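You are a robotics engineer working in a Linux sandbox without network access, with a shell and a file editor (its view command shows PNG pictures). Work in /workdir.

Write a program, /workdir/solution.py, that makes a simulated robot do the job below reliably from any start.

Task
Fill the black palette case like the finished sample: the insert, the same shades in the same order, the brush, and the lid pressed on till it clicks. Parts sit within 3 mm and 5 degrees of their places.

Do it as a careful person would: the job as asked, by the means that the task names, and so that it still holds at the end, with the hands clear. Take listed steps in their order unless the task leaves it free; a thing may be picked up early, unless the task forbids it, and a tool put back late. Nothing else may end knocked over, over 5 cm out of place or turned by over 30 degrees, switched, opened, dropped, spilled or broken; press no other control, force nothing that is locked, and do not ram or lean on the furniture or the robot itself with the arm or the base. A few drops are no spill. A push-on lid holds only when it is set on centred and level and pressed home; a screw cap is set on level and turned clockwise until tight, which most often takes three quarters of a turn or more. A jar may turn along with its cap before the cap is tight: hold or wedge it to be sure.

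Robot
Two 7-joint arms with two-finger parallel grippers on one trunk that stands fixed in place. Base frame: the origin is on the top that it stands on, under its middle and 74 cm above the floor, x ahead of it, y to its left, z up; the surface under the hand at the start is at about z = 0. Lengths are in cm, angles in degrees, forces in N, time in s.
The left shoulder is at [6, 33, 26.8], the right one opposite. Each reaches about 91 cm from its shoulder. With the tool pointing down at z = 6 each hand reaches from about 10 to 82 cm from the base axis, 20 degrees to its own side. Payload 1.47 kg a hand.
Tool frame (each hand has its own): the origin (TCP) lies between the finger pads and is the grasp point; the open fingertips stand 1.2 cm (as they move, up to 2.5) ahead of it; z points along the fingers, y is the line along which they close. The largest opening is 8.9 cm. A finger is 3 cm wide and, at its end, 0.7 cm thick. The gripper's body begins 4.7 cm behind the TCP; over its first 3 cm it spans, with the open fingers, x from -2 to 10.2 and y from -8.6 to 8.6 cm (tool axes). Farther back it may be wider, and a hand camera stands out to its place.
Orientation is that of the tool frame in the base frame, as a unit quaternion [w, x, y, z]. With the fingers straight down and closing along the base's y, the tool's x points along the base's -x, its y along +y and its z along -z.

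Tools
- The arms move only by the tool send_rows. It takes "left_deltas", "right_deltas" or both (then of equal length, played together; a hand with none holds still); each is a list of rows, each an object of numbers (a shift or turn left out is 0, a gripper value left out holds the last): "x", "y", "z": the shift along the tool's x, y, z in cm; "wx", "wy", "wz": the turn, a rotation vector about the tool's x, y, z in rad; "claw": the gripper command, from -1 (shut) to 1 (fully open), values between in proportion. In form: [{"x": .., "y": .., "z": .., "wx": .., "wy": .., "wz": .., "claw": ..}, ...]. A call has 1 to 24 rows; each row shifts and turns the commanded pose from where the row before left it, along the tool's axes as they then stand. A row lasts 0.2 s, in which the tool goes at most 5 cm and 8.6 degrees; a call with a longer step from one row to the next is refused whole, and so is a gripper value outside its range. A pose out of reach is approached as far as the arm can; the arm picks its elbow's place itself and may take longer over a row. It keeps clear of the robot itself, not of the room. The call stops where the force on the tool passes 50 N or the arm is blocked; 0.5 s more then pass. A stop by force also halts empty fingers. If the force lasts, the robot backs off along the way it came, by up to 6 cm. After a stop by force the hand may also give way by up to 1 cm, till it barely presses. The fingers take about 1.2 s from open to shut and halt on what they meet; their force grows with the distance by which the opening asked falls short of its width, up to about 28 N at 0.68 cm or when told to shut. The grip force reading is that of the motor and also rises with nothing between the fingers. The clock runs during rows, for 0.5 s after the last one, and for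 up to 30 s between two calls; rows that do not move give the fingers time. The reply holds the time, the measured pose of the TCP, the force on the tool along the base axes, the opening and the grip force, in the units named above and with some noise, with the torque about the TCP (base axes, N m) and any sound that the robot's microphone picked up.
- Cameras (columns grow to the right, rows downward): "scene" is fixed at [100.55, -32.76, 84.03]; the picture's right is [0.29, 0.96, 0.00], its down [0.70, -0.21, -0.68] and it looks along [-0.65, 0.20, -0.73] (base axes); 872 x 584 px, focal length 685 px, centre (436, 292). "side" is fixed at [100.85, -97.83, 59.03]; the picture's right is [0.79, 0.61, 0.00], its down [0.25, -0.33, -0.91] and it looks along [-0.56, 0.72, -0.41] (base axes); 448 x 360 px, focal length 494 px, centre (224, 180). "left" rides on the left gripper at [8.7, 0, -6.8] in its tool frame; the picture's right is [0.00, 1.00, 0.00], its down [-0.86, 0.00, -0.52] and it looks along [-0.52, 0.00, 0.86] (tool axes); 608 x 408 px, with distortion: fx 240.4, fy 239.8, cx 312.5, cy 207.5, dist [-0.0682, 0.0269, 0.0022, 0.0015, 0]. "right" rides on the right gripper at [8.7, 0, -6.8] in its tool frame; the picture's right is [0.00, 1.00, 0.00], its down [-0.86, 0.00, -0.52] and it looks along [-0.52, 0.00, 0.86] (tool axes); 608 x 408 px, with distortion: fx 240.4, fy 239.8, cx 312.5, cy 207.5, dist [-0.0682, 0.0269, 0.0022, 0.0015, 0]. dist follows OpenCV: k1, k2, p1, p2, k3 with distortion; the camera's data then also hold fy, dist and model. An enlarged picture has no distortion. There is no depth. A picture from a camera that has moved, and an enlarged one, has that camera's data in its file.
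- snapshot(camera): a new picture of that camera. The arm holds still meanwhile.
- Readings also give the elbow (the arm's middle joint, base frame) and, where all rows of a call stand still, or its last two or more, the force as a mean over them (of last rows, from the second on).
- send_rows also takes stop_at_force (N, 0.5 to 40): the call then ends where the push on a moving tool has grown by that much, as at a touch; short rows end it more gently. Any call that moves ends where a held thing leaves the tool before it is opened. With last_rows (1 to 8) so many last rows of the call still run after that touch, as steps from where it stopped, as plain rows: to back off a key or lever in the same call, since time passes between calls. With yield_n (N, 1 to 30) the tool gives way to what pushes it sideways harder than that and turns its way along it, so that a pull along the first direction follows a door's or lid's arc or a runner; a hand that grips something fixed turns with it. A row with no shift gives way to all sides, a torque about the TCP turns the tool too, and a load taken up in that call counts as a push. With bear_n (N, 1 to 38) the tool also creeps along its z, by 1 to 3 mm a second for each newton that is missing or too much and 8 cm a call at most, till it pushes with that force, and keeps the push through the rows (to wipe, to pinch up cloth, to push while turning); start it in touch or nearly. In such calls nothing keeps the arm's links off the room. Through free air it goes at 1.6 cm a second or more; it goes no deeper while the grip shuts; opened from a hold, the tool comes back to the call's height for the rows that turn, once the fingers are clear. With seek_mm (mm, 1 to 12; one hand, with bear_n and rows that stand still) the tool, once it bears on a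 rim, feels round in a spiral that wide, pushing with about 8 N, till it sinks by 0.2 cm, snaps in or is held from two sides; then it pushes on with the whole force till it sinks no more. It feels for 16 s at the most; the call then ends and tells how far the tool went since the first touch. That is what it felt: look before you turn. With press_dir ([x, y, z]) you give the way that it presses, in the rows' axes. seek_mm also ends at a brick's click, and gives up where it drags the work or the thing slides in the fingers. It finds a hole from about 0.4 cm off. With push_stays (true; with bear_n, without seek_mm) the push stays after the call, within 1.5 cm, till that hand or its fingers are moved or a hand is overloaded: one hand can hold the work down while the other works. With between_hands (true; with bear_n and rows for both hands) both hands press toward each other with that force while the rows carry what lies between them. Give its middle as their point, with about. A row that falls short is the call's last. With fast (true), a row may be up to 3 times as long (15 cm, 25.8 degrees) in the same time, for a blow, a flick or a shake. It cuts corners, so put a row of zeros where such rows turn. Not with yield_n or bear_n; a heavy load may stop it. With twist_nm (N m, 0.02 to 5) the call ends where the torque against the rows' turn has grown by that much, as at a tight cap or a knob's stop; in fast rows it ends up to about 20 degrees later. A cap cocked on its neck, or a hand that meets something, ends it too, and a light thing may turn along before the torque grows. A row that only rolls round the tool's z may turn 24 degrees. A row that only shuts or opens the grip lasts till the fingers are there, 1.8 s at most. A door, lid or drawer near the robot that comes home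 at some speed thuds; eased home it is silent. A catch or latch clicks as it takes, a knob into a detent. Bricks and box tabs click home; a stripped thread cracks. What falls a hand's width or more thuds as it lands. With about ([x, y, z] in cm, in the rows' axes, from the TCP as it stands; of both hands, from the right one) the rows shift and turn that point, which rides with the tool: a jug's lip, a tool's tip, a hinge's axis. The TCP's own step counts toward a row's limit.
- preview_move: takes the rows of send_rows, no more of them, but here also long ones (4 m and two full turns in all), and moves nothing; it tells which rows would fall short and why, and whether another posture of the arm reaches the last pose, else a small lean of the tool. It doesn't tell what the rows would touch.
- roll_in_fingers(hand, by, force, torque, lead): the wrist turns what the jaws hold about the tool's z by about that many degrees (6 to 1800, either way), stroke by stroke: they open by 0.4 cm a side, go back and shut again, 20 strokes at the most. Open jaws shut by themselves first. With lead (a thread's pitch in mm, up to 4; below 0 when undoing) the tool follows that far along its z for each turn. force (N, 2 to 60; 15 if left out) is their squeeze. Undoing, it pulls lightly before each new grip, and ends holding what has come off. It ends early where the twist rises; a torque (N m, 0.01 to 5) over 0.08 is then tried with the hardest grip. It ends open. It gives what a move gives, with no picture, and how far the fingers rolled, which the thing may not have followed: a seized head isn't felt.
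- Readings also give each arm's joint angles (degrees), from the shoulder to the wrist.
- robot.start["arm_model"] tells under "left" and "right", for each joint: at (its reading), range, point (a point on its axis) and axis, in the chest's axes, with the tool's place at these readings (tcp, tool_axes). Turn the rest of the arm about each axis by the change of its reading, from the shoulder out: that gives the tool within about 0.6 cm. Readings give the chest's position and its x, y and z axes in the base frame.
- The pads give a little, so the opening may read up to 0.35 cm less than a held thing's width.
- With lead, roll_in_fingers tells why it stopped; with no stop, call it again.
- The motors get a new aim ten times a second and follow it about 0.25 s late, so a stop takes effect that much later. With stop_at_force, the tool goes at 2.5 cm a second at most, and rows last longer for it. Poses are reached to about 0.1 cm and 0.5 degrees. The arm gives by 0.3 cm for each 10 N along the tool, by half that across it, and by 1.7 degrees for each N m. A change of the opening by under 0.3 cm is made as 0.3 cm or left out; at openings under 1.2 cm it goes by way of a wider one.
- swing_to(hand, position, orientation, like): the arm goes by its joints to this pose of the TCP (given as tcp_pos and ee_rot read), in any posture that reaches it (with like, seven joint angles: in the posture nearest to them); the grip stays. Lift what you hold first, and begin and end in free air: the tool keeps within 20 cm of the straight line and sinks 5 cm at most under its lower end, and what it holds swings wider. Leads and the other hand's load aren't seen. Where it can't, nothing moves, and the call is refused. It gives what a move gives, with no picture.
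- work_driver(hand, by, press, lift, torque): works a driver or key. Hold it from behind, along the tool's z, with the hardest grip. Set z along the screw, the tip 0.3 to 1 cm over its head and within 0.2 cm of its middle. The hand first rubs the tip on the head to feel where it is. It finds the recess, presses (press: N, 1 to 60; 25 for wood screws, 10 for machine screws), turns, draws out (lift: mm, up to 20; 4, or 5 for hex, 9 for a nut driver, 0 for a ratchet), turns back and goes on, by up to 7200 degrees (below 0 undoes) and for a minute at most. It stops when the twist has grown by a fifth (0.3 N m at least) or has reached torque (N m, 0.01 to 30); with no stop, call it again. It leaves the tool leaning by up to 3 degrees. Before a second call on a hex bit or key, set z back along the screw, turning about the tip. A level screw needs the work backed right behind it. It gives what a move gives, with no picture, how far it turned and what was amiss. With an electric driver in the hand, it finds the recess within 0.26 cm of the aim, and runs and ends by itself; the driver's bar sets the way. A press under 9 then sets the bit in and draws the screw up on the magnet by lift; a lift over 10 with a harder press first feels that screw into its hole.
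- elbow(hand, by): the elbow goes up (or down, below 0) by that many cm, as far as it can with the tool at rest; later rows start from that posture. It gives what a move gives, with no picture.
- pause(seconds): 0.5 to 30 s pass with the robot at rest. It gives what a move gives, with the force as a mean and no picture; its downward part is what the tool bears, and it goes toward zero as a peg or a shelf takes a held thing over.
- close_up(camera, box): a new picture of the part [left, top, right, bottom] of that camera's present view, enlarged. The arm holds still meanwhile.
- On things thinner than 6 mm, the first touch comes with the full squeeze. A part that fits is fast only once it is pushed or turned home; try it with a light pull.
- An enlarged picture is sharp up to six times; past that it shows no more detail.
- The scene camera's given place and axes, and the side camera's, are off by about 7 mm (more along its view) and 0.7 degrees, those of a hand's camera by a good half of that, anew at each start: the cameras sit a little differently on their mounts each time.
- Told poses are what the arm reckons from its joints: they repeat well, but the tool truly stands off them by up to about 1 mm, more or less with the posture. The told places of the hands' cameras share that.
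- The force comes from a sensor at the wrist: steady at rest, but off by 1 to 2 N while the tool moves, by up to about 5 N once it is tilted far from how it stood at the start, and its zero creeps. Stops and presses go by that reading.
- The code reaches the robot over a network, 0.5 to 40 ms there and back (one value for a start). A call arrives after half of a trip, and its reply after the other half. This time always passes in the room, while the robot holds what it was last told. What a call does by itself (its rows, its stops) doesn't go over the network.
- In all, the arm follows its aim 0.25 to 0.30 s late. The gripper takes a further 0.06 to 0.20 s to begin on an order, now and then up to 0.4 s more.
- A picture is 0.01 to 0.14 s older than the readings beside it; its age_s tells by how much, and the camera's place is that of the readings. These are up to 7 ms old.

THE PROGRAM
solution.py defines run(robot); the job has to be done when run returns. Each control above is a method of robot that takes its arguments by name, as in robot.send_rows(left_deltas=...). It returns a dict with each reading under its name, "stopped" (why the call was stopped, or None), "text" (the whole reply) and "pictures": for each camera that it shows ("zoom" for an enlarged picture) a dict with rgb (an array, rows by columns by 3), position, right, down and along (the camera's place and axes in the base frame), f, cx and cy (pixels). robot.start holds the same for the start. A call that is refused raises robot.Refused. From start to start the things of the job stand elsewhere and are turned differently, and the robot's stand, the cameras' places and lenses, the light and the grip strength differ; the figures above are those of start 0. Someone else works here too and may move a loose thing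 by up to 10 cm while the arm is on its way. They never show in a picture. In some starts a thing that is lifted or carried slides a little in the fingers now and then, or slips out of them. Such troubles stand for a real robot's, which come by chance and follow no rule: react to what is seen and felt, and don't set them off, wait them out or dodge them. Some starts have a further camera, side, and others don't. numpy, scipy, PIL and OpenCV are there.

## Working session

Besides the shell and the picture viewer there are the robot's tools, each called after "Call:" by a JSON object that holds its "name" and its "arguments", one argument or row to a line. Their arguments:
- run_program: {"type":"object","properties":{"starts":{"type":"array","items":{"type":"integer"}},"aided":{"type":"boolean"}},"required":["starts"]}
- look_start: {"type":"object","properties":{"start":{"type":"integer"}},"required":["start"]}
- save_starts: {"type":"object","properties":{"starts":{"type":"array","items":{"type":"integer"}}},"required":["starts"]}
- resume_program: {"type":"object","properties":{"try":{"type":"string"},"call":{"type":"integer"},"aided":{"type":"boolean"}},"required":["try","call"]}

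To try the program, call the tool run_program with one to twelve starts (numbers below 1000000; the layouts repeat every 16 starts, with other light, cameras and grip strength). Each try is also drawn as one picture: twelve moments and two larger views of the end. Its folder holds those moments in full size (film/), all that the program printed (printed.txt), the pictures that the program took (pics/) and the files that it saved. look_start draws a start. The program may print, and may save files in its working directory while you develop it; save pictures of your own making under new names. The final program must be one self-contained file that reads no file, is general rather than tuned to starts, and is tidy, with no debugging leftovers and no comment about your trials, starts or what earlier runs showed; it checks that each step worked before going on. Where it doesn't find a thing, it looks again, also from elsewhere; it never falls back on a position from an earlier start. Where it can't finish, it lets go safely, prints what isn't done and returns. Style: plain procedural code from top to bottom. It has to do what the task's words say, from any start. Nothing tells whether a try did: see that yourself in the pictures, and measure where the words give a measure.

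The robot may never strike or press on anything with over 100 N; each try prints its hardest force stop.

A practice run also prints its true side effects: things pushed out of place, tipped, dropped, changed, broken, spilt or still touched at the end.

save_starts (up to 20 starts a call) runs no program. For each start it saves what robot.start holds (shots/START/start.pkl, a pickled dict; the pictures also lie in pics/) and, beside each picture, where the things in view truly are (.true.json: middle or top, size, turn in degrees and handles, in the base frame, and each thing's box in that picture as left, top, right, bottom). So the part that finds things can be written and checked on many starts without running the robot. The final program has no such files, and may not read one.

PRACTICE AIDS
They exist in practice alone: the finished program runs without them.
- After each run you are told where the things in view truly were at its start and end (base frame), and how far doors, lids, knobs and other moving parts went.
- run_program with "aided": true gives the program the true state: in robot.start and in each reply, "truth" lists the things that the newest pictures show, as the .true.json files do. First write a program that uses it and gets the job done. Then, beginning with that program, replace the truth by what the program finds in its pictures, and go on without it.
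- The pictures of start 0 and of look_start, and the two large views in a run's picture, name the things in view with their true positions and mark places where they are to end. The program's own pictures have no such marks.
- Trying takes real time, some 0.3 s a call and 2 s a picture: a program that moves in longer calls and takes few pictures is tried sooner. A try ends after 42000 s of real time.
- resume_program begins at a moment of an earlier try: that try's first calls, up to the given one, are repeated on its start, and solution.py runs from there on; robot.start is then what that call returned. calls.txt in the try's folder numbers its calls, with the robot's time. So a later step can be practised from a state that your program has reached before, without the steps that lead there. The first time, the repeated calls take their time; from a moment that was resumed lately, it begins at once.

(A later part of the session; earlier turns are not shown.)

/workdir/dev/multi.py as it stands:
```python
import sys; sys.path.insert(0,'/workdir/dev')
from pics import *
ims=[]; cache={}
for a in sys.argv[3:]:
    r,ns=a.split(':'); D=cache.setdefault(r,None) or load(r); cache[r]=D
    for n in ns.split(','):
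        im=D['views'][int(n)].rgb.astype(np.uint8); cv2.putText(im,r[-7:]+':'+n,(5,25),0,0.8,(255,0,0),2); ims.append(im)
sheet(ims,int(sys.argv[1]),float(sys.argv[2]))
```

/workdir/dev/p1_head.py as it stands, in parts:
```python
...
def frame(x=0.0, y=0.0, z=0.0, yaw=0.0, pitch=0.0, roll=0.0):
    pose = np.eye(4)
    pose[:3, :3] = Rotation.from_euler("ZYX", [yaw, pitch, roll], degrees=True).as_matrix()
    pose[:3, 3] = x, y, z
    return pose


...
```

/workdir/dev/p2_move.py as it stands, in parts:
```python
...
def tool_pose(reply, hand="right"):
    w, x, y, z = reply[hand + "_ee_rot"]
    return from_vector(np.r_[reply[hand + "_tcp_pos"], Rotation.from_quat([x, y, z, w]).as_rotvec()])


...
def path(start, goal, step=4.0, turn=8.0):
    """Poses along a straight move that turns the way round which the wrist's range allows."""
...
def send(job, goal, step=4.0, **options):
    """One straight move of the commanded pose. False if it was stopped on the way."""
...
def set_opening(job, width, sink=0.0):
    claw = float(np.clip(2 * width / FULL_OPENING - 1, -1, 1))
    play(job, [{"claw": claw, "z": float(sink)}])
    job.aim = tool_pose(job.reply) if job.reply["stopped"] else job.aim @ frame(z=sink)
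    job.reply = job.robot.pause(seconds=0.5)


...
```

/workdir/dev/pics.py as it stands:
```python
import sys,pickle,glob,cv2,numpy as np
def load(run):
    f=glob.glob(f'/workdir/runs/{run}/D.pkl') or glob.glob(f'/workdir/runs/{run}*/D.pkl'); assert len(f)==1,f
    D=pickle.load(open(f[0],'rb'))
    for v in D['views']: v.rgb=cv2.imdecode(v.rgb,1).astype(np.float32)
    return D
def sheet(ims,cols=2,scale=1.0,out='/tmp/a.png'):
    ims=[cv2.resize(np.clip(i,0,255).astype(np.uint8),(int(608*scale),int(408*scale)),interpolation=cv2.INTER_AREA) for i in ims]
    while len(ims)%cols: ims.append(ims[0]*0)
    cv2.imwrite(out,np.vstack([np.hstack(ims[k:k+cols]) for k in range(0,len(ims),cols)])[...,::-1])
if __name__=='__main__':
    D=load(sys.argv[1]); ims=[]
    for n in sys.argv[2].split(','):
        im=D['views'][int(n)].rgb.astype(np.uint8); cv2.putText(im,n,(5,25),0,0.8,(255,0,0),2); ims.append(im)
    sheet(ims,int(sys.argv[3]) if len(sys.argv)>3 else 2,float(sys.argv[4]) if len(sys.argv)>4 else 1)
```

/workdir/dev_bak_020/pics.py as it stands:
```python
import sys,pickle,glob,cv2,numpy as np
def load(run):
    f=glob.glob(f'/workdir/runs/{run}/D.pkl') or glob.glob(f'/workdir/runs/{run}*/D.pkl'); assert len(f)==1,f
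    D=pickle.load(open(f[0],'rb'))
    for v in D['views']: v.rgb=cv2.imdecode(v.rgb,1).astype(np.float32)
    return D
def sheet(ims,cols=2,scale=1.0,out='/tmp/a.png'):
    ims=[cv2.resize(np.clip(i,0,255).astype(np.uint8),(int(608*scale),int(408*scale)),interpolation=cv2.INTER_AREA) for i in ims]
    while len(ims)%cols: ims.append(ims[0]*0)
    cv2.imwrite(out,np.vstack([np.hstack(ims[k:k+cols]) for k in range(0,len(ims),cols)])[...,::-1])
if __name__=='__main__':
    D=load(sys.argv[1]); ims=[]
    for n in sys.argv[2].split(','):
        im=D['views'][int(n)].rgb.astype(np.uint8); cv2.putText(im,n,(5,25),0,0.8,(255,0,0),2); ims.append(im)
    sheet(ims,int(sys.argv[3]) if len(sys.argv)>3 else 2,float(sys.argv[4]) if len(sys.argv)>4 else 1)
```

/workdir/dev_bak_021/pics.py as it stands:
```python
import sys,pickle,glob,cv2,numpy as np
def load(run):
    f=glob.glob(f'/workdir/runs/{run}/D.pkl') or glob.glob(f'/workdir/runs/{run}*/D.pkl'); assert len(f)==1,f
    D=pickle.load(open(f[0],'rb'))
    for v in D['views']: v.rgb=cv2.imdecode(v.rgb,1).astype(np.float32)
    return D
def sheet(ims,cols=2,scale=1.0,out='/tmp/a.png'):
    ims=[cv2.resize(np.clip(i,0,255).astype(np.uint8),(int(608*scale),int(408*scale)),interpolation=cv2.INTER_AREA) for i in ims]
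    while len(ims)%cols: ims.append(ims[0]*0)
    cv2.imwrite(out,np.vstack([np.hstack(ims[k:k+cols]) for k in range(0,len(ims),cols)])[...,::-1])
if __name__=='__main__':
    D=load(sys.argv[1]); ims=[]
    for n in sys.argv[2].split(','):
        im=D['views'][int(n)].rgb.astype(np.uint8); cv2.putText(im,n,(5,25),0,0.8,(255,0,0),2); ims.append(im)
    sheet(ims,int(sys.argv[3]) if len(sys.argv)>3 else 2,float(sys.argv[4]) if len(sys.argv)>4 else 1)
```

View /tmp/a.png

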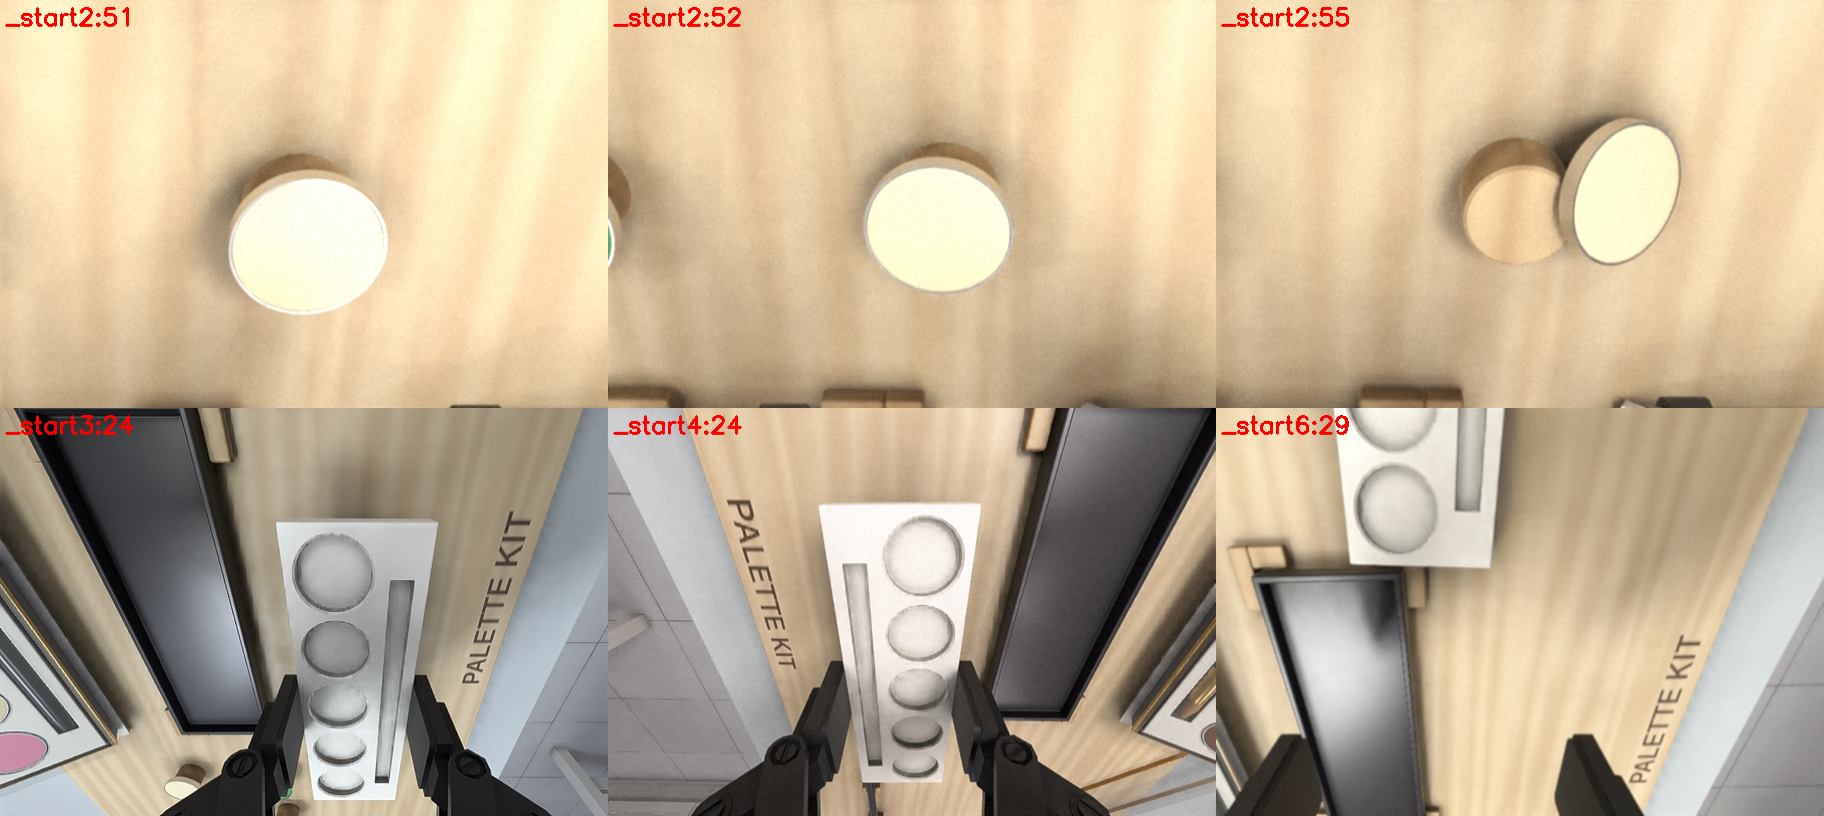

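```bash
cd /workdir; for r in runs/02[012]_*; do echo "$r picks: $(grep -c '^< pick_up.*True' $r/log.txt) slips: $(grep -c 'left the tool' $r/log.txt)"; grep -B4 'left the tool' $r/log.txt | grep -E 'pick_up|left the tool' | sed 's/stopped in row/row/; s/(right hand): the held thing left the tool//' | cut -c1-230; done; echo; sed -n '/^> fit_in insert/,/^> fit_in shade 2/p' runs/022_start2/log.txt | grep -E '^< (loc|set|put|pick|check|meas|push)|felt' | cut -c1-140
```

```text
runs/020_start0 picks: 7 slips: 0
runs/020_start1 picks: 14 slips: 3
< pick_up lid  True (-4.50 0.00 2.07 y0.0 t0.0) t546
  t548 send (26.99 -14.24 9.45 y46.0 t0.4)  err [-0.09  0.02 -0.11] [-0.29 -0.2  -0.09] F [0.2, -0.1, -0.2] w 4.77 row 5 ; the commanded pose is now the measured one
  t702 send (45.23 -11.37 9.23 y-44.9 t0.0)  err [ 0.02 -0.09  0.16] [-0.15 -0.06  0.18] F [-0.3, -0.5, -0.5] w 5.0 row 4 ; the commanded pose is now the measured one
< pick_up lid  True (0.00 -0.00 2.06 y-0.0 t0.0) t791
  t792 send (43.47 -8.83 6.23 y-43.7 t3.9)  err [ 0.05  0.06 -1.13] [-0.28 -0.14  0.1 ] F [-0.3, -0.5, 0.0] w 4.77 row 1 ; the commanded pose is now the measured one
runs/021_start0 picks: 8 slips: 0
runs/021_start1 picks: 8 slips: 0
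runs/022_start2 picks: 4 slips: 0
runs/022_start3 picks: 10 slips: 2
  t362 send (25.07 0.87 6.16 y135.0 t0.0)  err [0.02 0.21 0.14] [-0.19  0.45  0.32] F [0.3, 0.7, 0.0] w 4.28 row 7 ; the commanded pose is now the measured one
  t760 send (25.02 0.88 5.07 y135.0 t0.0)  err [0.03 0.01 1.15] [-0.15 -0.06  0.43] F [-0.5, 0.0, -0.1] w 4.32 row 1 ; the commanded pose is now the measured one
runs/022_start4 picks: 10 slips: 0
runs/022_start5 picks: 3 slips: 0
runs/022_start6 picks: 9 slips: 3
< pick_up insert  True (0.00 0.00 1.48 y0.0 t0.0) t234
  t236 send (45.84 -12.09 6.15 y134.9 t0.0)  err [-6.37  1.79 -0.03] [-0.04 -0.11 -1.41] F [0.2, 0.2, 0.0] w 4.3 row 5 ; the commanded pose is now the measured one
  t453 send (26.13 -0.23 6.17 y131.2 t0.0)  err [ 5.6  -1.58  0.1 ] [0.14 0.31 0.95] F [0.1, -0.2, 0.1] w 4.27 row 5 ; the commanded pose is now the measured one
  t720 send (26.22 -0.07 6.20 y131.2 t0.0)  err [-1.75 -7.77  0.02] [ -0.19   0.5  -80.84] F [0.1, -0.1, 0.0] w 4.3 row 13 ; the commanded pose is now the measured one
runs/022_start7 picks: 10 slips: 0

< locate case  (37.68 -15.95 2.01 y135.0 t0.2) t135
< locate insert  (24.98 0.93 2.06 y135.1 t0.2) t147
< pick_up insert  True (0.00 0.00 1.50 y-0.0 t0.0) t161
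< measure_load insert True (0.01 0.03 1.50 y-0.1 t0.2) t165
< check_base insert False (37.68 -15.95 2.01 y135.0 t0.2) t166
< set_in insert False  t166
< put_back  True  t189
< locate case  (37.68 -15.95 1.98 y135.0 t0.4) t202
< locate insert  (24.95 0.93 2.07 y135.1 t0.2) t214
< pick_up insert  True (0.00 0.00 1.53 y0.0 t0.0) t228
< measure_load insert True (-0.01 0.02 1.57 y0.0 t0.4) t232
< check_base insert False (37.68 -15.95 1.98 y135.0 t0.4) t233
< set_in insert False  t233
< put_back  True  t255
< locate case  (37.67 -15.94 1.98 y135.0 t0.4) t268
< locate insert  (25.36 0.94 2.09 y-44.8 t0.1) t280
< pick_up insert  False (-0.01 0.02 1.57 y0.0 t0.4) t296
< put_back  False  t296
< locate insert  (26.61 2.27 2.09 y135.0 t0.5) t304
< pick_up insert  True (0.00 0.00 1.51 y-0.0 t0.0) t318
< measure_load insert True (-0.02 0.03 1.57 y0.0 t0.1) t321
< check_base insert True (37.67 -15.94 1.98 y135.0 t0.4) t322
< set_in insert True  t343
< locate insert  (37.65 -15.98 2.96 y135.0 t0.2) off seat (-0.01 0.04 0.56 y-0.0 t0.2) t354
< touch_down  True felt 0.52 t365
< push_insert_home  True  t378
< locate insert  (37.65 -15.94 2.46 y135.1 t0.3) off seat (0.01 0.01 0.06 y0.0 t0.3) t385
< locate shade 1  (52.54 -37.14 2.51 y0.0 t0.6) t394
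< pick_up shade 1  True (0.00 0.00 2.02 y0.0 t0.0) t407
< measure_load shade 1 True (-0.05 -0.07 1.94 y-0.0 t0.8) t410
< check_base shade 1 True (37.62 -15.95 2.41 y135.1 t0.3) t411
< set_in shade 1 True  t428
< locate shade 1  (41.52 -20.86 2.39 y135.1 t0.1) off seat (-0.06 -0.08 0.01 y0.0 t0.1) t434
```

```bash
cd /workdir; for s in 5 6; do echo == $s; grep -E '^< (loc.*insert|put|pick|meas)|left the' runs/022_start$s/log.txt | cut -c1-120; done; grep -n 'left the' runs/022_start6/calls.txt | head; head -c 600 runs/022_start6/calls.txt; ls runs/022_start6
```

```text
== 5
< locate insert  (21.04 4.31 2.07 y-75.2 t0.2) t150
< pick_up insert  True (-0.00 0.00 1.51 y180.0 t0.0) t163
< measure_load insert True (0.04 -0.08 1.51 y179.9 t0.4) t170
< put_back  True  t195
< locate insert  (21.26 4.34 2.06 y-75.2 t0.1) t219
< pick_up insert  True (-0.00 0.00 1.52 y180.0 t0.0) t233
< measure_load insert True (-0.01 -0.09 1.55 y180.0 t0.2) t239
< put_back  True  t264
< locate insert  (21.33 4.39 2.09 y-75.2 t0.2) t288
< pick_up insert  True (0.00 0.00 1.56 y180.0 t0.0) t302
< measure_load insert True (-0.00 -0.06 1.60 y-180.0 t0.7) t309
< put_back  True  t334
< put_back  False  t670
== 6
< locate insert  (26.19 -0.13 1.94 y131.2 t0.1) t150
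< pick_up insert  True (0.00 0.00 1.48 y0.0 t0.0) t165
< measure_load insert True (0.03 0.09 1.44 y-0.1 t0.5) t169
< put_back  True  t194
< locate insert  (26.26 -0.09 1.98 y130.9 t0.5) t220
< pick_up insert  True (0.00 0.00 1.48 y0.0 t0.0) t234
  t236 send (45.84 -12.09 6.15 y134.9 t0.0)  err [-6.37  1.79 -0.03] [-0.04 -0.11 -1.41] F [0.2, 0.2, 0.0] w 4.3 stopped
< put_back  False  t238
< locate insert  (37.76 -15.72 1.72 y-45.5 t1.2) off seat (0.13 -0.22 -0.67 y179.6 t1.2) t245
< pick_up insert  False (0.00 0.00 1.48 y0.0 t0.0) t261
< put_back  False  t261
< locate insert  (29.06 -1.36 2.23 y131.8 t1.8) t298
< pick_up insert  True (-0.00 0.00 1.56 y-0.0 t0.0) t312
< measure_load insert True (-0.05 0.08 1.53 y0.3 t1.7) t315
< put_back  True  t338
< locate insert  (26.20 -0.10 1.93 y130.7 t0.1) t363
< pick_up insert  True (0.00 -0.00 1.47 y-0.0 t0.0) t378
< measure_load insert True (-0.03 0.10 1.55 y-0.1 t0.5) t382
< put_back  True  t405
< locate insert  (26.10 -0.09 1.97 y131.0 t0.4) t430
< pick_up insert  True (0.00 0.00 1.45 y-0.0 t0.0) t446
< measure_load insert True (0.04 0.11 1.42 y-0.1 t0.6) t450
  t453 send (26.13 -0.23 6.17 y131.2 t0.0)  err [ 5.6  -1.58  0.1 ] [0.14 0.31 0.95] F [0.1, -0.2, 0.1] w 4.27 stopped i
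< put_back  False  t454
< locate insert  (41.76 -9.56 2.01 y134.4 t0.3) t480
< pick_up insert  True (0.00 0.00 1.57 y180.0 t0.0) t493
< measure_load insert True (0.07 -0.04 1.63 y-179.9 t0.4) t496
< put_back  True  t523
< locate insert  (26.29 -0.05 1.96 y-49.0 t0.4) t549
< pick_up insert  True (-0.00 0.00 1.49 y180.0 t0.0) t564
< measure_load insert True (-0.08 -0.05 1.48 y179.9 t0.4) t570
< put_back  True  t597
< locate insert  (26.31 -0.01 1.97 y-49.0 t0.3) t623
< pick_up insert  True (0.00 0.00 1.51 y180.0 t0.0) t636
< measure_load insert True (0.01 -0.05 1.58 y-179.7 t0.7) t644
< put_back  True  t669
< locate insert  (26.33 0.06 1.96 y-48.8 t0.3) t695
< pick_up insert  True (0.00 0.00 1.55 y180.0 t0.0) t708
< measure_load insert True (-0.03 -0.06 1.50 y179.8 t0.3) t716
  t720 send (26.22 -0.07 6.20 y131.2 t0.0)  err [-1.75 -7.77  0.02] [ -0.19   0.5  -80.84] F [0.1, -0.1, 0.0] w 4.3 stop
< put_back  False  t722
< put_back  False  t722
1 5.4 s send_rows
2 10.1 s swing_to
3 11.1 s pause
4 11.1 s close_up
5 14.6 s preview_move
6 17.7 s send_rows
7 18.7 s pause
8 18.7 s close_up
9 18.8 s preview_move
10 19.9 s send_rows
11 20.9 s pause
12 21.0 s close_up
13 21.0 s preview_move
14 22.0 s send_rows
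15 23.0 s pause
16 23.0 s close_up
17 23.0 s preview_move
18 24.0 s send_rows
19 25.0 s pause
20 25.1 s close_up
21 25.1 s preview_move
22 28.5 s send_rows
23 29.5 s pause
24 29.5 s close_up
25 29.5 s preview_move
26 32.9 s send_rows
27 33.9 s pause
28 34.0 s close_up
29 34.0 s preview_move
30 35.0 s send_rows
31 36.0 s pause
32 36.0 sD.pkl
calls.txt
film
film.png
log.txt
pics
printed.txt
solution.py
```

```bash
cd /workdir; awk '/t255$/,/t304$/' runs/022_start2/log.txt | sed -n '/^> locate insert/,$p' | cut -c1-190 | head -48; echo; awk '/t310$/,/fit#30/' runs/022_start5/log.txt | cut -c1-170;  python3 dev/multi.py 3 1.0 022_start2:33,34,35 022_start5:36,37,38
```

```text
> locate insert
  open 8.10 -> 8.16 0.1 F [-0.4, -0.1, -0.7] (35.35 -16.97 9.00 y-45.0 t0.5)
  t271 send (35.41 -17.08 10.50 y-45.0 t0.0)  err [ 0.14 -0.02 -0.02] [-0.32  0.13 -0.03] F [-0.2, -0.3, -0.6] w 8.16 
  t276 send (24.18 -0.93 10.50 y135.4 t0.0)  err [-0.14 -0.    0.05] [ 0.26  0.02 -0.07] F [-0.7, -0.4, -0.4] w 8.16 
  t277 send (24.18 -0.93 9.12 y135.4 t0.0)  err [-0.12 -0.03 -0.01] [ 0.15  0.06 -0.32] F [-0.4, -0.2, -0.5] w 8.16 
    fit#25 insert [33] from (25.03 1.05 2.08 y135.4 t0.0) -> (25.35 0.93 2.13 y135.3 t0.2) q0.68
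  t279 send (27.59 2.08 9.17 y135.4 t0.0)  err [-0.06 -0.01  0.06] [ 0.11 -0.04 -0.32] F [-0.6, -0.1, -0.4] w 8.16 
    fit#26 insert [33, 34] from (25.35 0.93 2.13 y-44.7 t0.2) -> (25.36 0.94 2.09 y-44.8 t0.1) q0.68
< locate insert  (25.36 0.94 2.09 y-44.8 t0.1) t280
> pick_up insert 
  open 6.50 -> 6.56 0.0 F [-0.7, -0.2, -0.4] (27.56 2.14 9.21 y135.1 t0.3)
  t284 send (25.36 0.94 6.13 y135.2 t0.0)  err [-0.11 -0.07  0.19] [ 0.36 -0.03 -0.1 ] F [-0.4, -0.1, -0.4] w 6.56 
  t285 send (25.36 0.94 4.63 y135.2 t0.0) {'stop_at_force': 4} err [-0.12 -0.02  0.05] [ 0.36 -0.03 -0.1 ] F [-0.3, -0.3, -0.2] w 6.56 
  t286 send (25.40 0.88 4.38 y135.2 t0.2) {'stop_at_force': 3} err [-0.12 -0.05  0.1 ] [ 0.58 -0.04 -0.16] F [-0.4, -0.1, -0.3] w 6.56 
  t287 send (25.40 0.84 4.13 y135.3 t0.4) {'stop_at_force': 3} err [-0.14  0.02  0.11] [ 0.22  0.06 -0.22] F [-0.3, -0.2, -0.2] w 6.56 
  t288 send (25.44 0.85 3.88 y135.4 t0.3) {'stop_at_force': 3} err [-0.07 -0.02  0.12] [ 0.09  0.11 -0.28] F [-0.4, 0.1, -0.4] w 6.56 
  t290 send (25.41 0.87 3.63 y135.4 t0.2) {'stop_at_force': 3} err [-0.05 -0.07  0.32] [ 0.18  0.08 -0.33] F [-0.5, 0.1, -0.3] w 6.56 stopped in row 3 (right hand): the force on the tool cha
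  open 4.30 -> 4.31 0.0 F [-0.5, 0.2, 0.0] (25.38 0.94 3.92 y135.1 t0.2)
  open 6.50 -> 6.51 0.0 F [-0.6, 0.0, -0.4] (25.38 0.93 3.92 y135.1 t0.2)
  t296 send (25.42 0.95 6.95 y135.1 t0.0)  err [0.01 0.04 0.  ] [0.15 0.06 0.  ] F [-0.4, -0.2, -0.4] w 6.51 
< pick_up insert  False (-0.01 0.02 1.57 y0.0 t0.4) t296
> put_back 
< put_back  False  t296
> locate insert
  open 8.10 -> 8.12 0.1 F [-0.3, -0.1, -0.6] (25.40 0.92 6.94 y135.1 t0.1)
  t299 send (24.51 -1.04 9.13 y135.2 t0.0)  err [0.   0.03 0.02] [ 0.26  0.02 -0.1 ] F [-0.4, 0.1, -0.5] w 8.12 
    fit#27 insert [35] from (25.36 0.94 2.09 y-44.8 t0.1) -> (25.02 0.65 2.26 y-44.6 t1.0) q0.30
    cand insert 35 2.0 0.31(26.7 2.2 136) 0.12(28.8 4.3 134) 0.11(25.0 3.8 136)
    cand insert 35 2.9 0.13(26.5 2.1 136) 0.10(25.0 3.6 136) 0.08(14.6 3.6 136)
    fit#28 insert [35] from (26.69 2.19 1.98 y136.0 t0.0) -> (26.61 2.26 2.12 y135.0 t0.1) q1.00
  t303 send (28.86 3.40 9.15 y135.2 t0.0)  err [ 0.04  0.05 -0.05] [-0.11  0.04 -0.1 ] F [-0.4, -0.1, -0.2] w 8.12 
    fit#29 insert [35, 36] from (26.61 2.26 2.12 y135.0 t0.1) -> (26.61 2.27 2.09 y135.0 t0.5) q1.00
< locate insert  (26.61 2.27 2.09 y135.0 t0.5) t304

< check_base insert False (37.82 -15.94 2.00 y135.1 t0.2) t310
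< set_in insert False  t310
> put_back 
  t314 send (21.10 4.34 6.34 y104.8 t0.0)  err [ 0.08 -0.04 -0.08] [0.28 0.36 0.11] F [0.5, -0.5, -0.5] w 5.08 
  t315 send (21.10 4.34 5.16 y104.8 t0.0)  err [0.12 0.01 0.01] [ 0.14  0.18 -0.05] F [0.5, -0.1, -0.3] w 5.08 
  t316 send (21.09 4.41 4.91 y104.9 t0.1) {'stop_at_force': 3} err [ 0.12 -0.07 -0.02] [ 0.24  0.13 -0.08] F [0.4, -0.4, -0.4] w 5.08 
  t318 send (21.04 4.42 4.66 y104.9 t0.2) {'stop_at_force': 3} err [0.12 0.01 0.01] [ 0.34  0.14 -0.05] F [0.5, -0.4, -0.3] w 5.08 
  t319 send (21.06 4.44 4.41 y104.9 t0.3) {'stop_at_force': 3} err [ 0.13  0.03 -0.02] [0.02 0.18 0.05] F [0.6, -0.3, -0.5] w 5.08 
  t320 send (21.08 4.46 4.16 y104.8 t0.2) {'stop_at_force': 3} err [0.17 0.04 0.01] [-0.13  0.21  0.12] F [0.4, -0.3, -0.3] w 5.08 
  t321 send (21.09 4.49 3.91 y104.8 t0.2) {'stop_at_force': 3} err [ 0.1   0.01 -0.03] [0.21 0.3  0.18] F [0.7, -0.5, -0.3] w 5.08 
  t322 send (21.09 4.46 3.70 y104.7 t0.3) {'stop_at_force': 3} err [ 0.08 -0.02  0.08] [0.27 0.28 0.25] F [0.4, -0.5, -0.2] w 5.08 
  t324 send (21.07 4.43 3.58 y104.6 t0.3) {'stop_at_force': 3} err [ 0.12 -0.08  0.08] [0.37 0.29 0.31] F [0.7, -0.6, 0.3] w 5.08 stopped in row 2 (right hand): the force
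> let_go 
  open 5.45 -> 5.45 0.0 F [0.6, -0.4, -0.2] (21.18 4.34 3.66 y104.8 t0.3)
  open 5.80 -> 5.85 0.0 F [0.5, -0.4, -0.1] (21.18 4.31 3.57 y104.8 t0.3)
  open 6.15 -> 6.12 0.1 F [0.4, -0.2, 0.7] (21.19 4.35 3.50 y104.8 t0.3)
  open 6.50 -> 6.53 0.2 F [0.6, -0.6, 0.1] (21.17 4.33 3.37 y104.8 t0.2)
  t334 send (21.18 4.33 6.38 y105.0 t0.2)  err [-0.05  0.05  0.03] [-0.48 -0.06 -0.09] F [0.5, -0.5, -0.3] w 6.53 
< let_go    t334
< put_back  True  t334
> locate case
  open 8.78 -> 8.85 0.1 F [0.6, -0.6, -0.5] (21.13 4.37 6.41 y104.8 t0.3)
  t338 send (21.18 4.33 10.50 y105.0 t0.2)  err [-0.03  0.04  0.02] [-0.39 -0.13 -0.  ] F [0.6, -0.6, -0.6] w 8.85 
  t343 send (39.10 -14.37 10.50 y-44.9 t0.0)  err [ 0.01 -0.1  -0.09] [ 0.45  0.19 -0.23] F [0.5, -0.6, -0.4] w 8.85 
  t344 send (39.10 -14.37 8.85 y-44.9 t0.0)  err [ 0.09 -0.11 -0.01] [ 0.45  0.19 -0.08] F [0.4, -0.6, -0.5] w 8.85 
    fit#29 case [37] from (37.82 -15.94 2.00 y135.1 t0.2) -> (37.79 -15.97 2.01 y135.2 t0.2) q0.16
    cand case 37 2.0
  t350 send (36.54 -17.51 8.85 y135.1 t0.0)  err [-0.09  0.08 -0.04] [-0.06  0.15 -0.34] F [0.6, -0.5, -0.4] w 8.85 
    fit#30 case [38] from (37.82 -15.94 2.00 y135.1 t0.2) -> (37.71 -16.10 2.04 y134.6 t0.2) q0.22
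```

View /tmp/a.png

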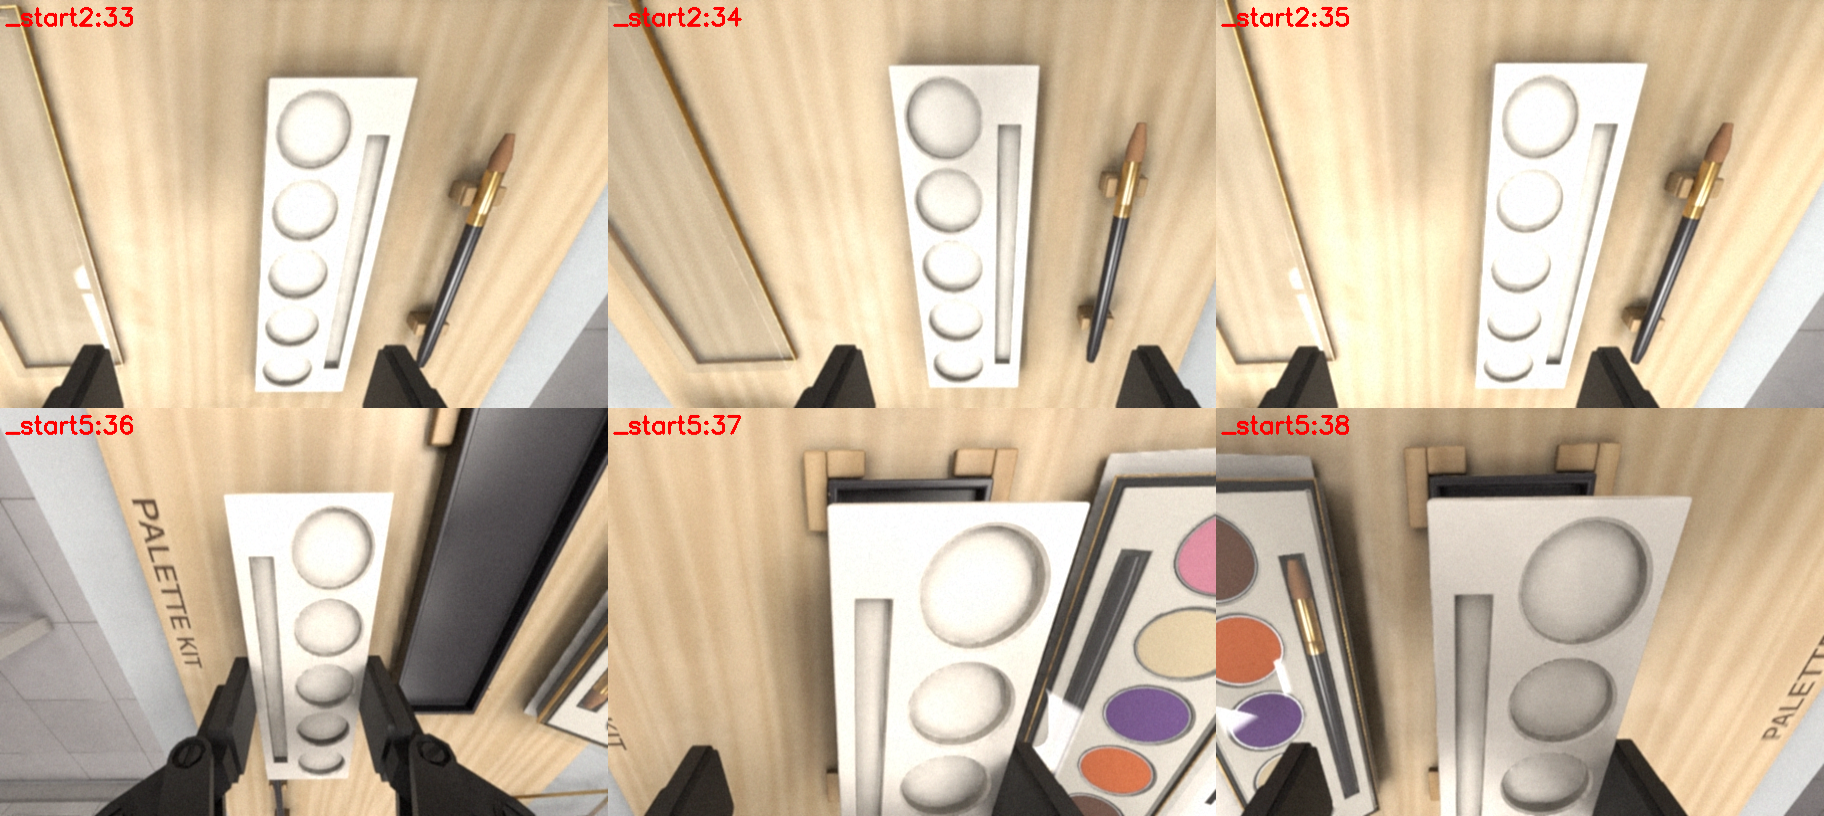

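```bash
cd /workdir; awk '$2>=321 && $2<=339' runs/022_start5/calls.txt; cat dev/p1_head.py dev/p2_move.py dev/p3_see.py > solution.py; cat >> solution.py <<'EOF'
def run(robot):
    job = SimpleNamespace(robot=robot, reply=robot.start, aim=tool_pose(robot.start), clicked=False)
    def shot(tag):
        r = job.reply
        print(tag, r['right_tcp_pos'], r['right_gripper_width'], r['right_grip_force'], r['right_wrist_force'], r['right_torque'], [(t['name'], t.get('middle'), t.get('turn')) for t in r.get('truth', []) if 'insert' in t['name']])
        for cam, box in (('right', [150, 120, 470, 335]), ('scene', [480, 150, 700, 300])):
            p = robot.close_up(camera=cam, box=box)['pictures']['zoom']
            cv2.imwrite(f'x_{tag}_{cam}.png', p['rgb'][..., ::-1])
    job.reply = robot.pause(seconds=1); shot('a')
    set_opening(job, 8.88); shot('b')
    p = robot.snapshot(camera='scene')['pictures']['scene']; cv2.imwrite('x_scene.png', p['rgb'][..., ::-1])
EOF
```

```text
262 321.1 s send_rows
263 322.3 s send_rows
264 323.6 s send_rows
265 324.6 s send_rows
266 325.6 s pause
267 327.0 s send_rows
268 328.0 s pause
269 329.3 s send_rows
270 330.4 s pause
271 331.7 s send_rows
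272 332.7 s pause
273 334.5 s send_rows
274 335.7 s send_rows
275 336.7 s pause
276 336.7 s preview_move
277 338.3 s send_rows
```

Call:
{"name": "resume_program", "arguments": {
  "try": "022_start5",
  "call": 273,
  "aided": true
}}

```text
start 5: the program ran to its end; ended at 339 s after 8 calls; force stops 0; side effects: palette insert is still touched; picture: runs/023_start5/film.png
truly, at the start (base frame, cm): palette insert middle [20.9, 4.3, 1.5], turned -75.0 degrees; pink eyeshadow middle [52.6, -37.2, 2.3], turned 135.0 degrees; cream eyeshadow middle [44.4, -29.1, 2.3], turned 135.0 degrees; purple eyeshadow middle [62.4, -27.3, 2.3], turned 135.0 degrees; orange eyeshadow middle [54.3, -19.2, 2.3], turned 135.0 degrees; brown eyeshadow middle [53.5, -28.3, 2.3], turned 135.0 degrees; eye brush middle [30.6, 6.6, 2.1], turned 135.0 degrees; palette lid middle [10.4, -8.6, 1.4], turned -127.0 degrees; blue eyeshadow middle [48.5, -33.2, 2.3], turned 135.0 degrees; green eyeshadow middle [49.4, -24.2, 2.3], turned 135.0 degrees; finished sample middle [30.1, -23.6, 3.9], turned 135.0 degrees; palette case middle [37.7, -16.0, 1.5], turned 135.0 degrees; palette kit board middle [38.4, -15.3, 1.1], turned 135.0 degrees
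truly, at the end (base frame, cm): palette insert middle [23.0, 4.8, 5.2], turned -75.0 degrees; pink eyeshadow middle [52.6, -37.2, 2.3], turned 135.0 degrees; cream eyeshadow middle [44.4, -29.1, 2.3], turned 135.0 degrees; purple eyeshadow middle [62.4, -27.3, 2.3], turned 135.0 degrees; orange eyeshadow middle [54.3, -19.2, 2.3], turned 135.0 degrees; brown eyeshadow middle [53.5, -28.3, 2.3], turned 135.0 degrees; eye brush middle [30.6, 6.6, 2.1], turned 135.0 degrees; palette lid middle [10.4, -8.6, 1.4], turned -127.0 degrees; palette case middle [37.7, -16.0, 1.5], turned 135.0 degrees; palette kit board middle [38.4, -15.3, 1.1], turned 135.0 degrees; finished sample middle [30.1, -23.6, 3.9], turned 135.0 degrees; green eyeshadow middle [49.4, -24.2, 2.3], turned 135.0 degrees
a [21.13, 4.35, 6.37] 6.53 0.1 [0.4, -0.7, -0.5] [0.12, 0.07, -0.01] [('palette insert', None, None)]
b [21.13, 4.34, 6.36] 8.88 0.1 [0.4, -0.5, -0.5] [0.09, 0.08, -0.01] [('palette insert', None, None)]
```

```bash
cd /workdir/runs/023_start5; python3 -c "
import sys; sys.path.insert(0,'/workdir/dev')
from pics import *
sheet([cv2.imread(f)[...,::-1] for f in ['x_a_right.png','x_b_right.png','x_a_scene.png','x_scene.png']],2,1.4)"
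```

```text
(no output)
```

View /tmp/a.png

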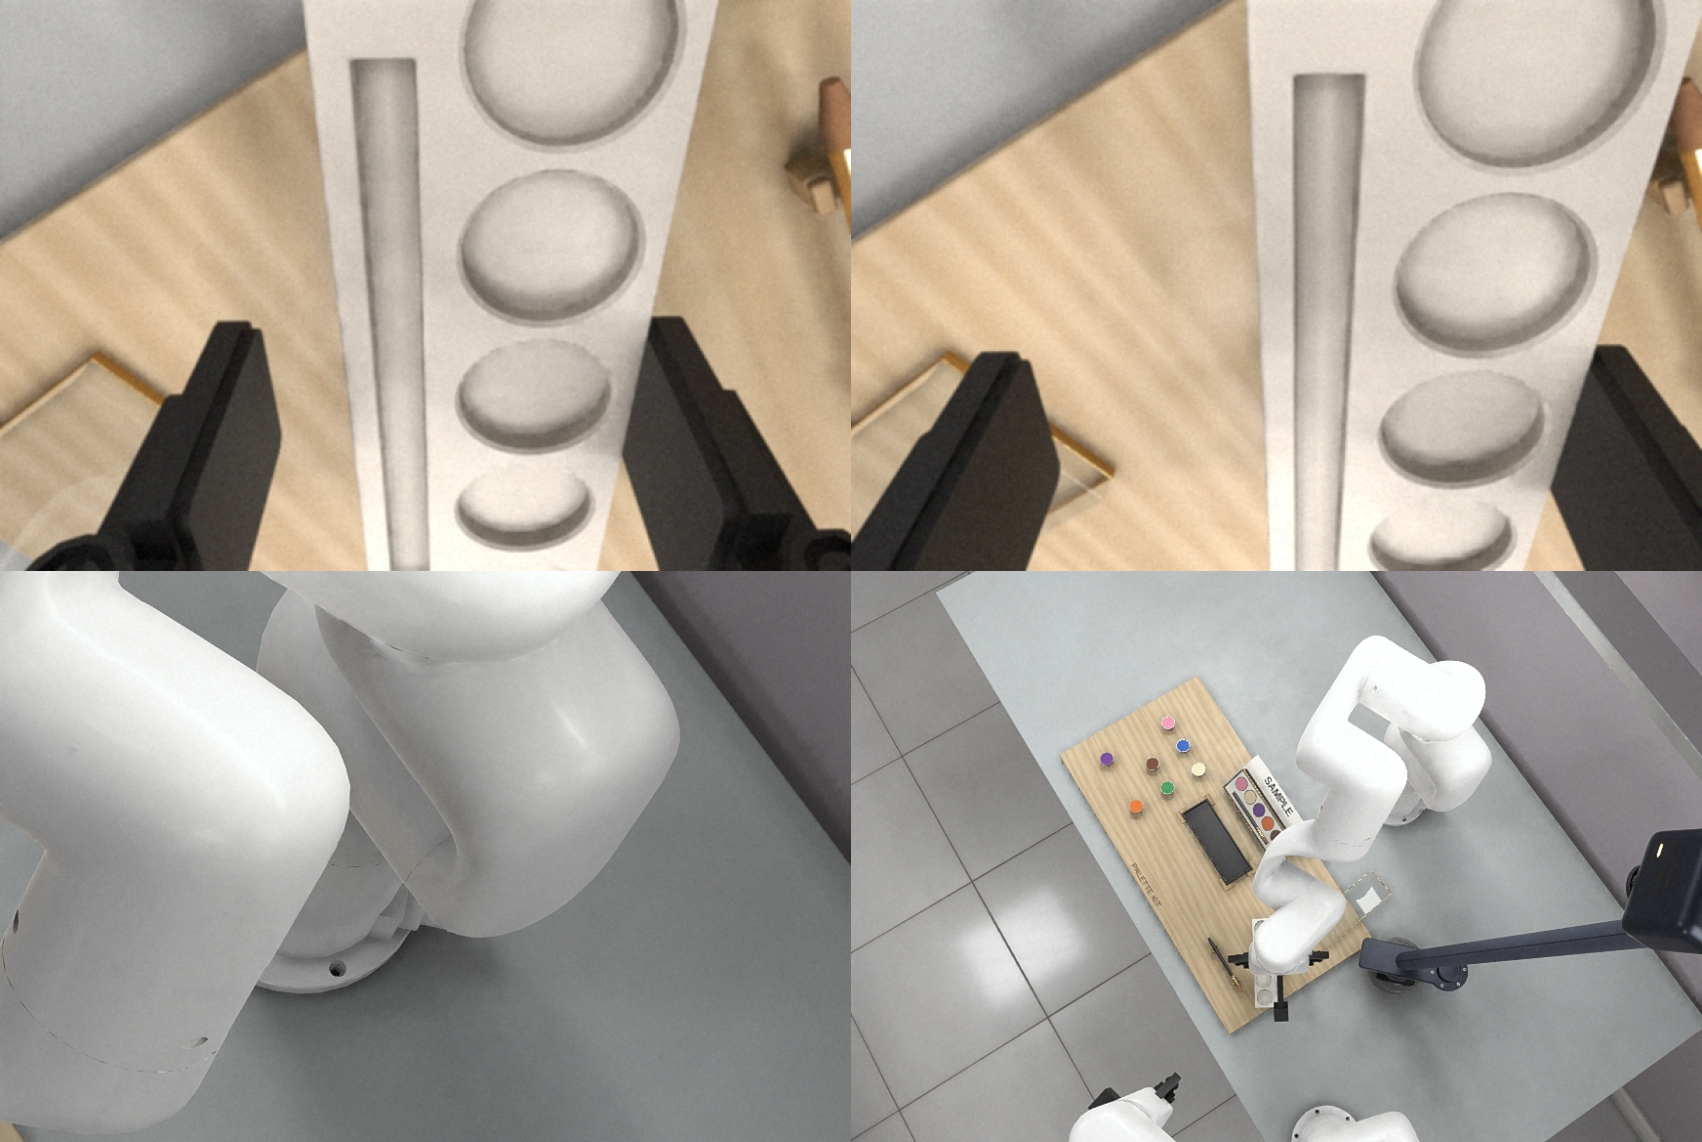

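```bash
cd /workdir; cat dev/p1_head.py dev/p2_move.py dev/p3_see.py > solution.py; cat >> solution.py <<'EOF'
def run(robot):
    job = SimpleNamespace(robot=robot, reply=robot.start, aim=tool_pose(robot.start), clicked=False)
    def shot(tag):
        r = job.reply
        t = [t for t in robot.close_up(camera='right', box=[100, 60, 520, 345])['truth'] if 'insert' in t['name']]
        print(tag, r['right_tcp_pos'], r['right_gripper_width'], r['right_wrist_force'], [{k: v for k, v in x.items() if k not in ('box', 'size', 'name')} for x in t])
    job.reply = robot.pause(seconds=1); shot('start')
    top = job.aim
    set_opening(job, 4.3); shot('shut')
    set_opening(job, 6.5); shot('open')
    for depth in (3.1, 3.3, 3.45):
        for z in np.arange(2.6, depth + 0.01, 0.1):
            send(job, frame(z=-z) @ top, 1.0)
            if z > 2.85: print('   ', round(z, 2), job.reply['right_tcp_pos'][2], job.reply['right_wrist_force'])
        send(job, top, 0.6); shot('pressed %.2f' % depth)
EOF
```

```text
(no output)
```

Call:
{"name": "resume_program", "arguments": {
  "try": "022_start5",
  "call": 273,
  "aided": true
}}

```text
start 5: the program ran to its end; ended at 366 s after 37 calls; force stops 0; side effects: none; picture: runs/024_start5/film.png
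truly, at the start (base frame, cm): palette insert middle [20.9, 4.3, 1.5], turned -75.0 degrees; pink eyeshadow middle [52.6, -37.2, 2.3], turned 135.0 degrees; cream eyeshadow middle [44.4, -29.1, 2.3], turned 135.0 degrees; purple eyeshadow middle [62.4, -27.3, 2.3], turned 135.0 degrees; orange eyeshadow middle [54.3, -19.2, 2.3], turned 135.0 degrees; brown eyeshadow middle [53.5, -28.3, 2.3], turned 135.0 degrees; eye brush middle [30.6, 6.6, 2.1], turned 135.0 degrees; palette lid middle [10.4, -8.6, 1.4], turned -127.0 degrees; blue eyeshadow middle [48.5, -33.2, 2.3], turned 135.0 degrees; green eyeshadow middle [49.4, -24.2, 2.3], turned 135.0 degrees; finished sample middle [30.1, -23.6, 3.9], turned 135.0 degrees; palette case middle [37.7, -16.0, 1.5], turned 135.0 degrees; palette kit board middle [38.4, -15.3, 1.1], turned 135.0 degrees
truly, at the end (base frame, cm): palette insert middle [21.2, 4.5, 1.5], turned -75.0 degrees; pink eyeshadow middle [52.6, -37.2, 2.3], turned 135.0 degrees; cream eyeshadow middle [44.4, -29.1, 2.3], turned 135.0 degrees; purple eyeshadow middle [62.4, -27.3, 2.3], turned 135.0 degrees; orange eyeshadow middle [54.3, -19.2, 2.3], turned 135.0 degrees; brown eyeshadow middle [53.5, -28.3, 2.3], turned 135.0 degrees; eye brush middle [30.6, 6.6, 2.1], turned 135.0 degrees; palette lid middle [10.4, -8.6, 1.4], turned -127.0 degrees; palette case middle [37.7, -16.0, 1.5], turned 135.0 degrees; palette kit board middle [38.4, -15.3, 1.1], turned 135.0 degrees; finished sample middle [30.1, -23.6, 3.9], turned 135.0 degrees; green eyeshadow middle [49.4, -24.2, 2.3], turned 135.0 degrees
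start [21.13, 4.35, 6.37] 6.53 [0.4, -0.7, -0.5] [{'centre': [21.8, 4.5, 4.4], 'yaw': -75.0, 'tilt': 0, 'foot_top_z': [3.9, 5.0]}]
shut [21.13, 4.34, 6.35] 5.08 [0.7, -0.5, -0.1] [{'centre': [21.1, 4.3, 4.1], 'yaw': -75.0, 'tilt': 0, 'foot_top_z': [3.6, 4.7]}]
open [21.13, 4.34, 6.34] 6.53 [0.5, -0.6, -0.2] [{'centre': [21.2, 4.5, 1.5], 'yaw': -75.0, 'tilt': 0, 'foot_top_z': [0.9, 2.0]}]
    2.9 3.44 [0.4, -0.5, 0.0]
    3.0 3.45 [0.4, -0.5, -0.1]
    3.1 3.31 [0.4, -0.3, -0.1]
pressed 3.10 [21.12, 4.33, 6.39] 6.53 [0.5, -0.6, -0.1] [{'centre': [21.2, 4.5, 1.5], 'yaw': -75.0, 'tilt': 0, 'foot_top_z': [0.9, 2.0]}]
    2.9 3.48 [0.5, -0.2, -0.2]
    3.0 3.46 [0.5, -0.5, -0.3]
    3.1 3.34 [0.6, -0.7, -0.2]
    3.2 3.24 [0.5, -0.6, -0.1]
    3.3 3.14 [0.8, -0.4, -0.2]
pressed 3.30 [21.15, 4.34, 6.41] 6.53 [0.5, -0.3, -0.4] [{'centre': [21.2, 4.5, 1.5], 'yaw': -75.0, 'tilt': 0, 'foot_top_z': [0.9, 2.0]}]
    2.9 3.46 [0.5, -0.3, -0.2]
    3.0 3.35 [0.6, -0.6, -0.1]
    3.1 3.23 [0.5, -0.5, -0.2]
    3.2 3.24 [0.6, -0.5, -0.1]
    3.3 3.14 [0.5, -0.3, 0.1]
    3.4 3.04 [0.5, -0.4, -0.3]
pressed 3.45 [21.13, 4.34, 6.43] 6.53 [0.6, -0.3, -0.2] [{'centre': [21.2, 4.5, 1.5], 'yaw': -75.0, 'tilt': 0, 'foot_top_z': [0.9, 2.0]}]
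```

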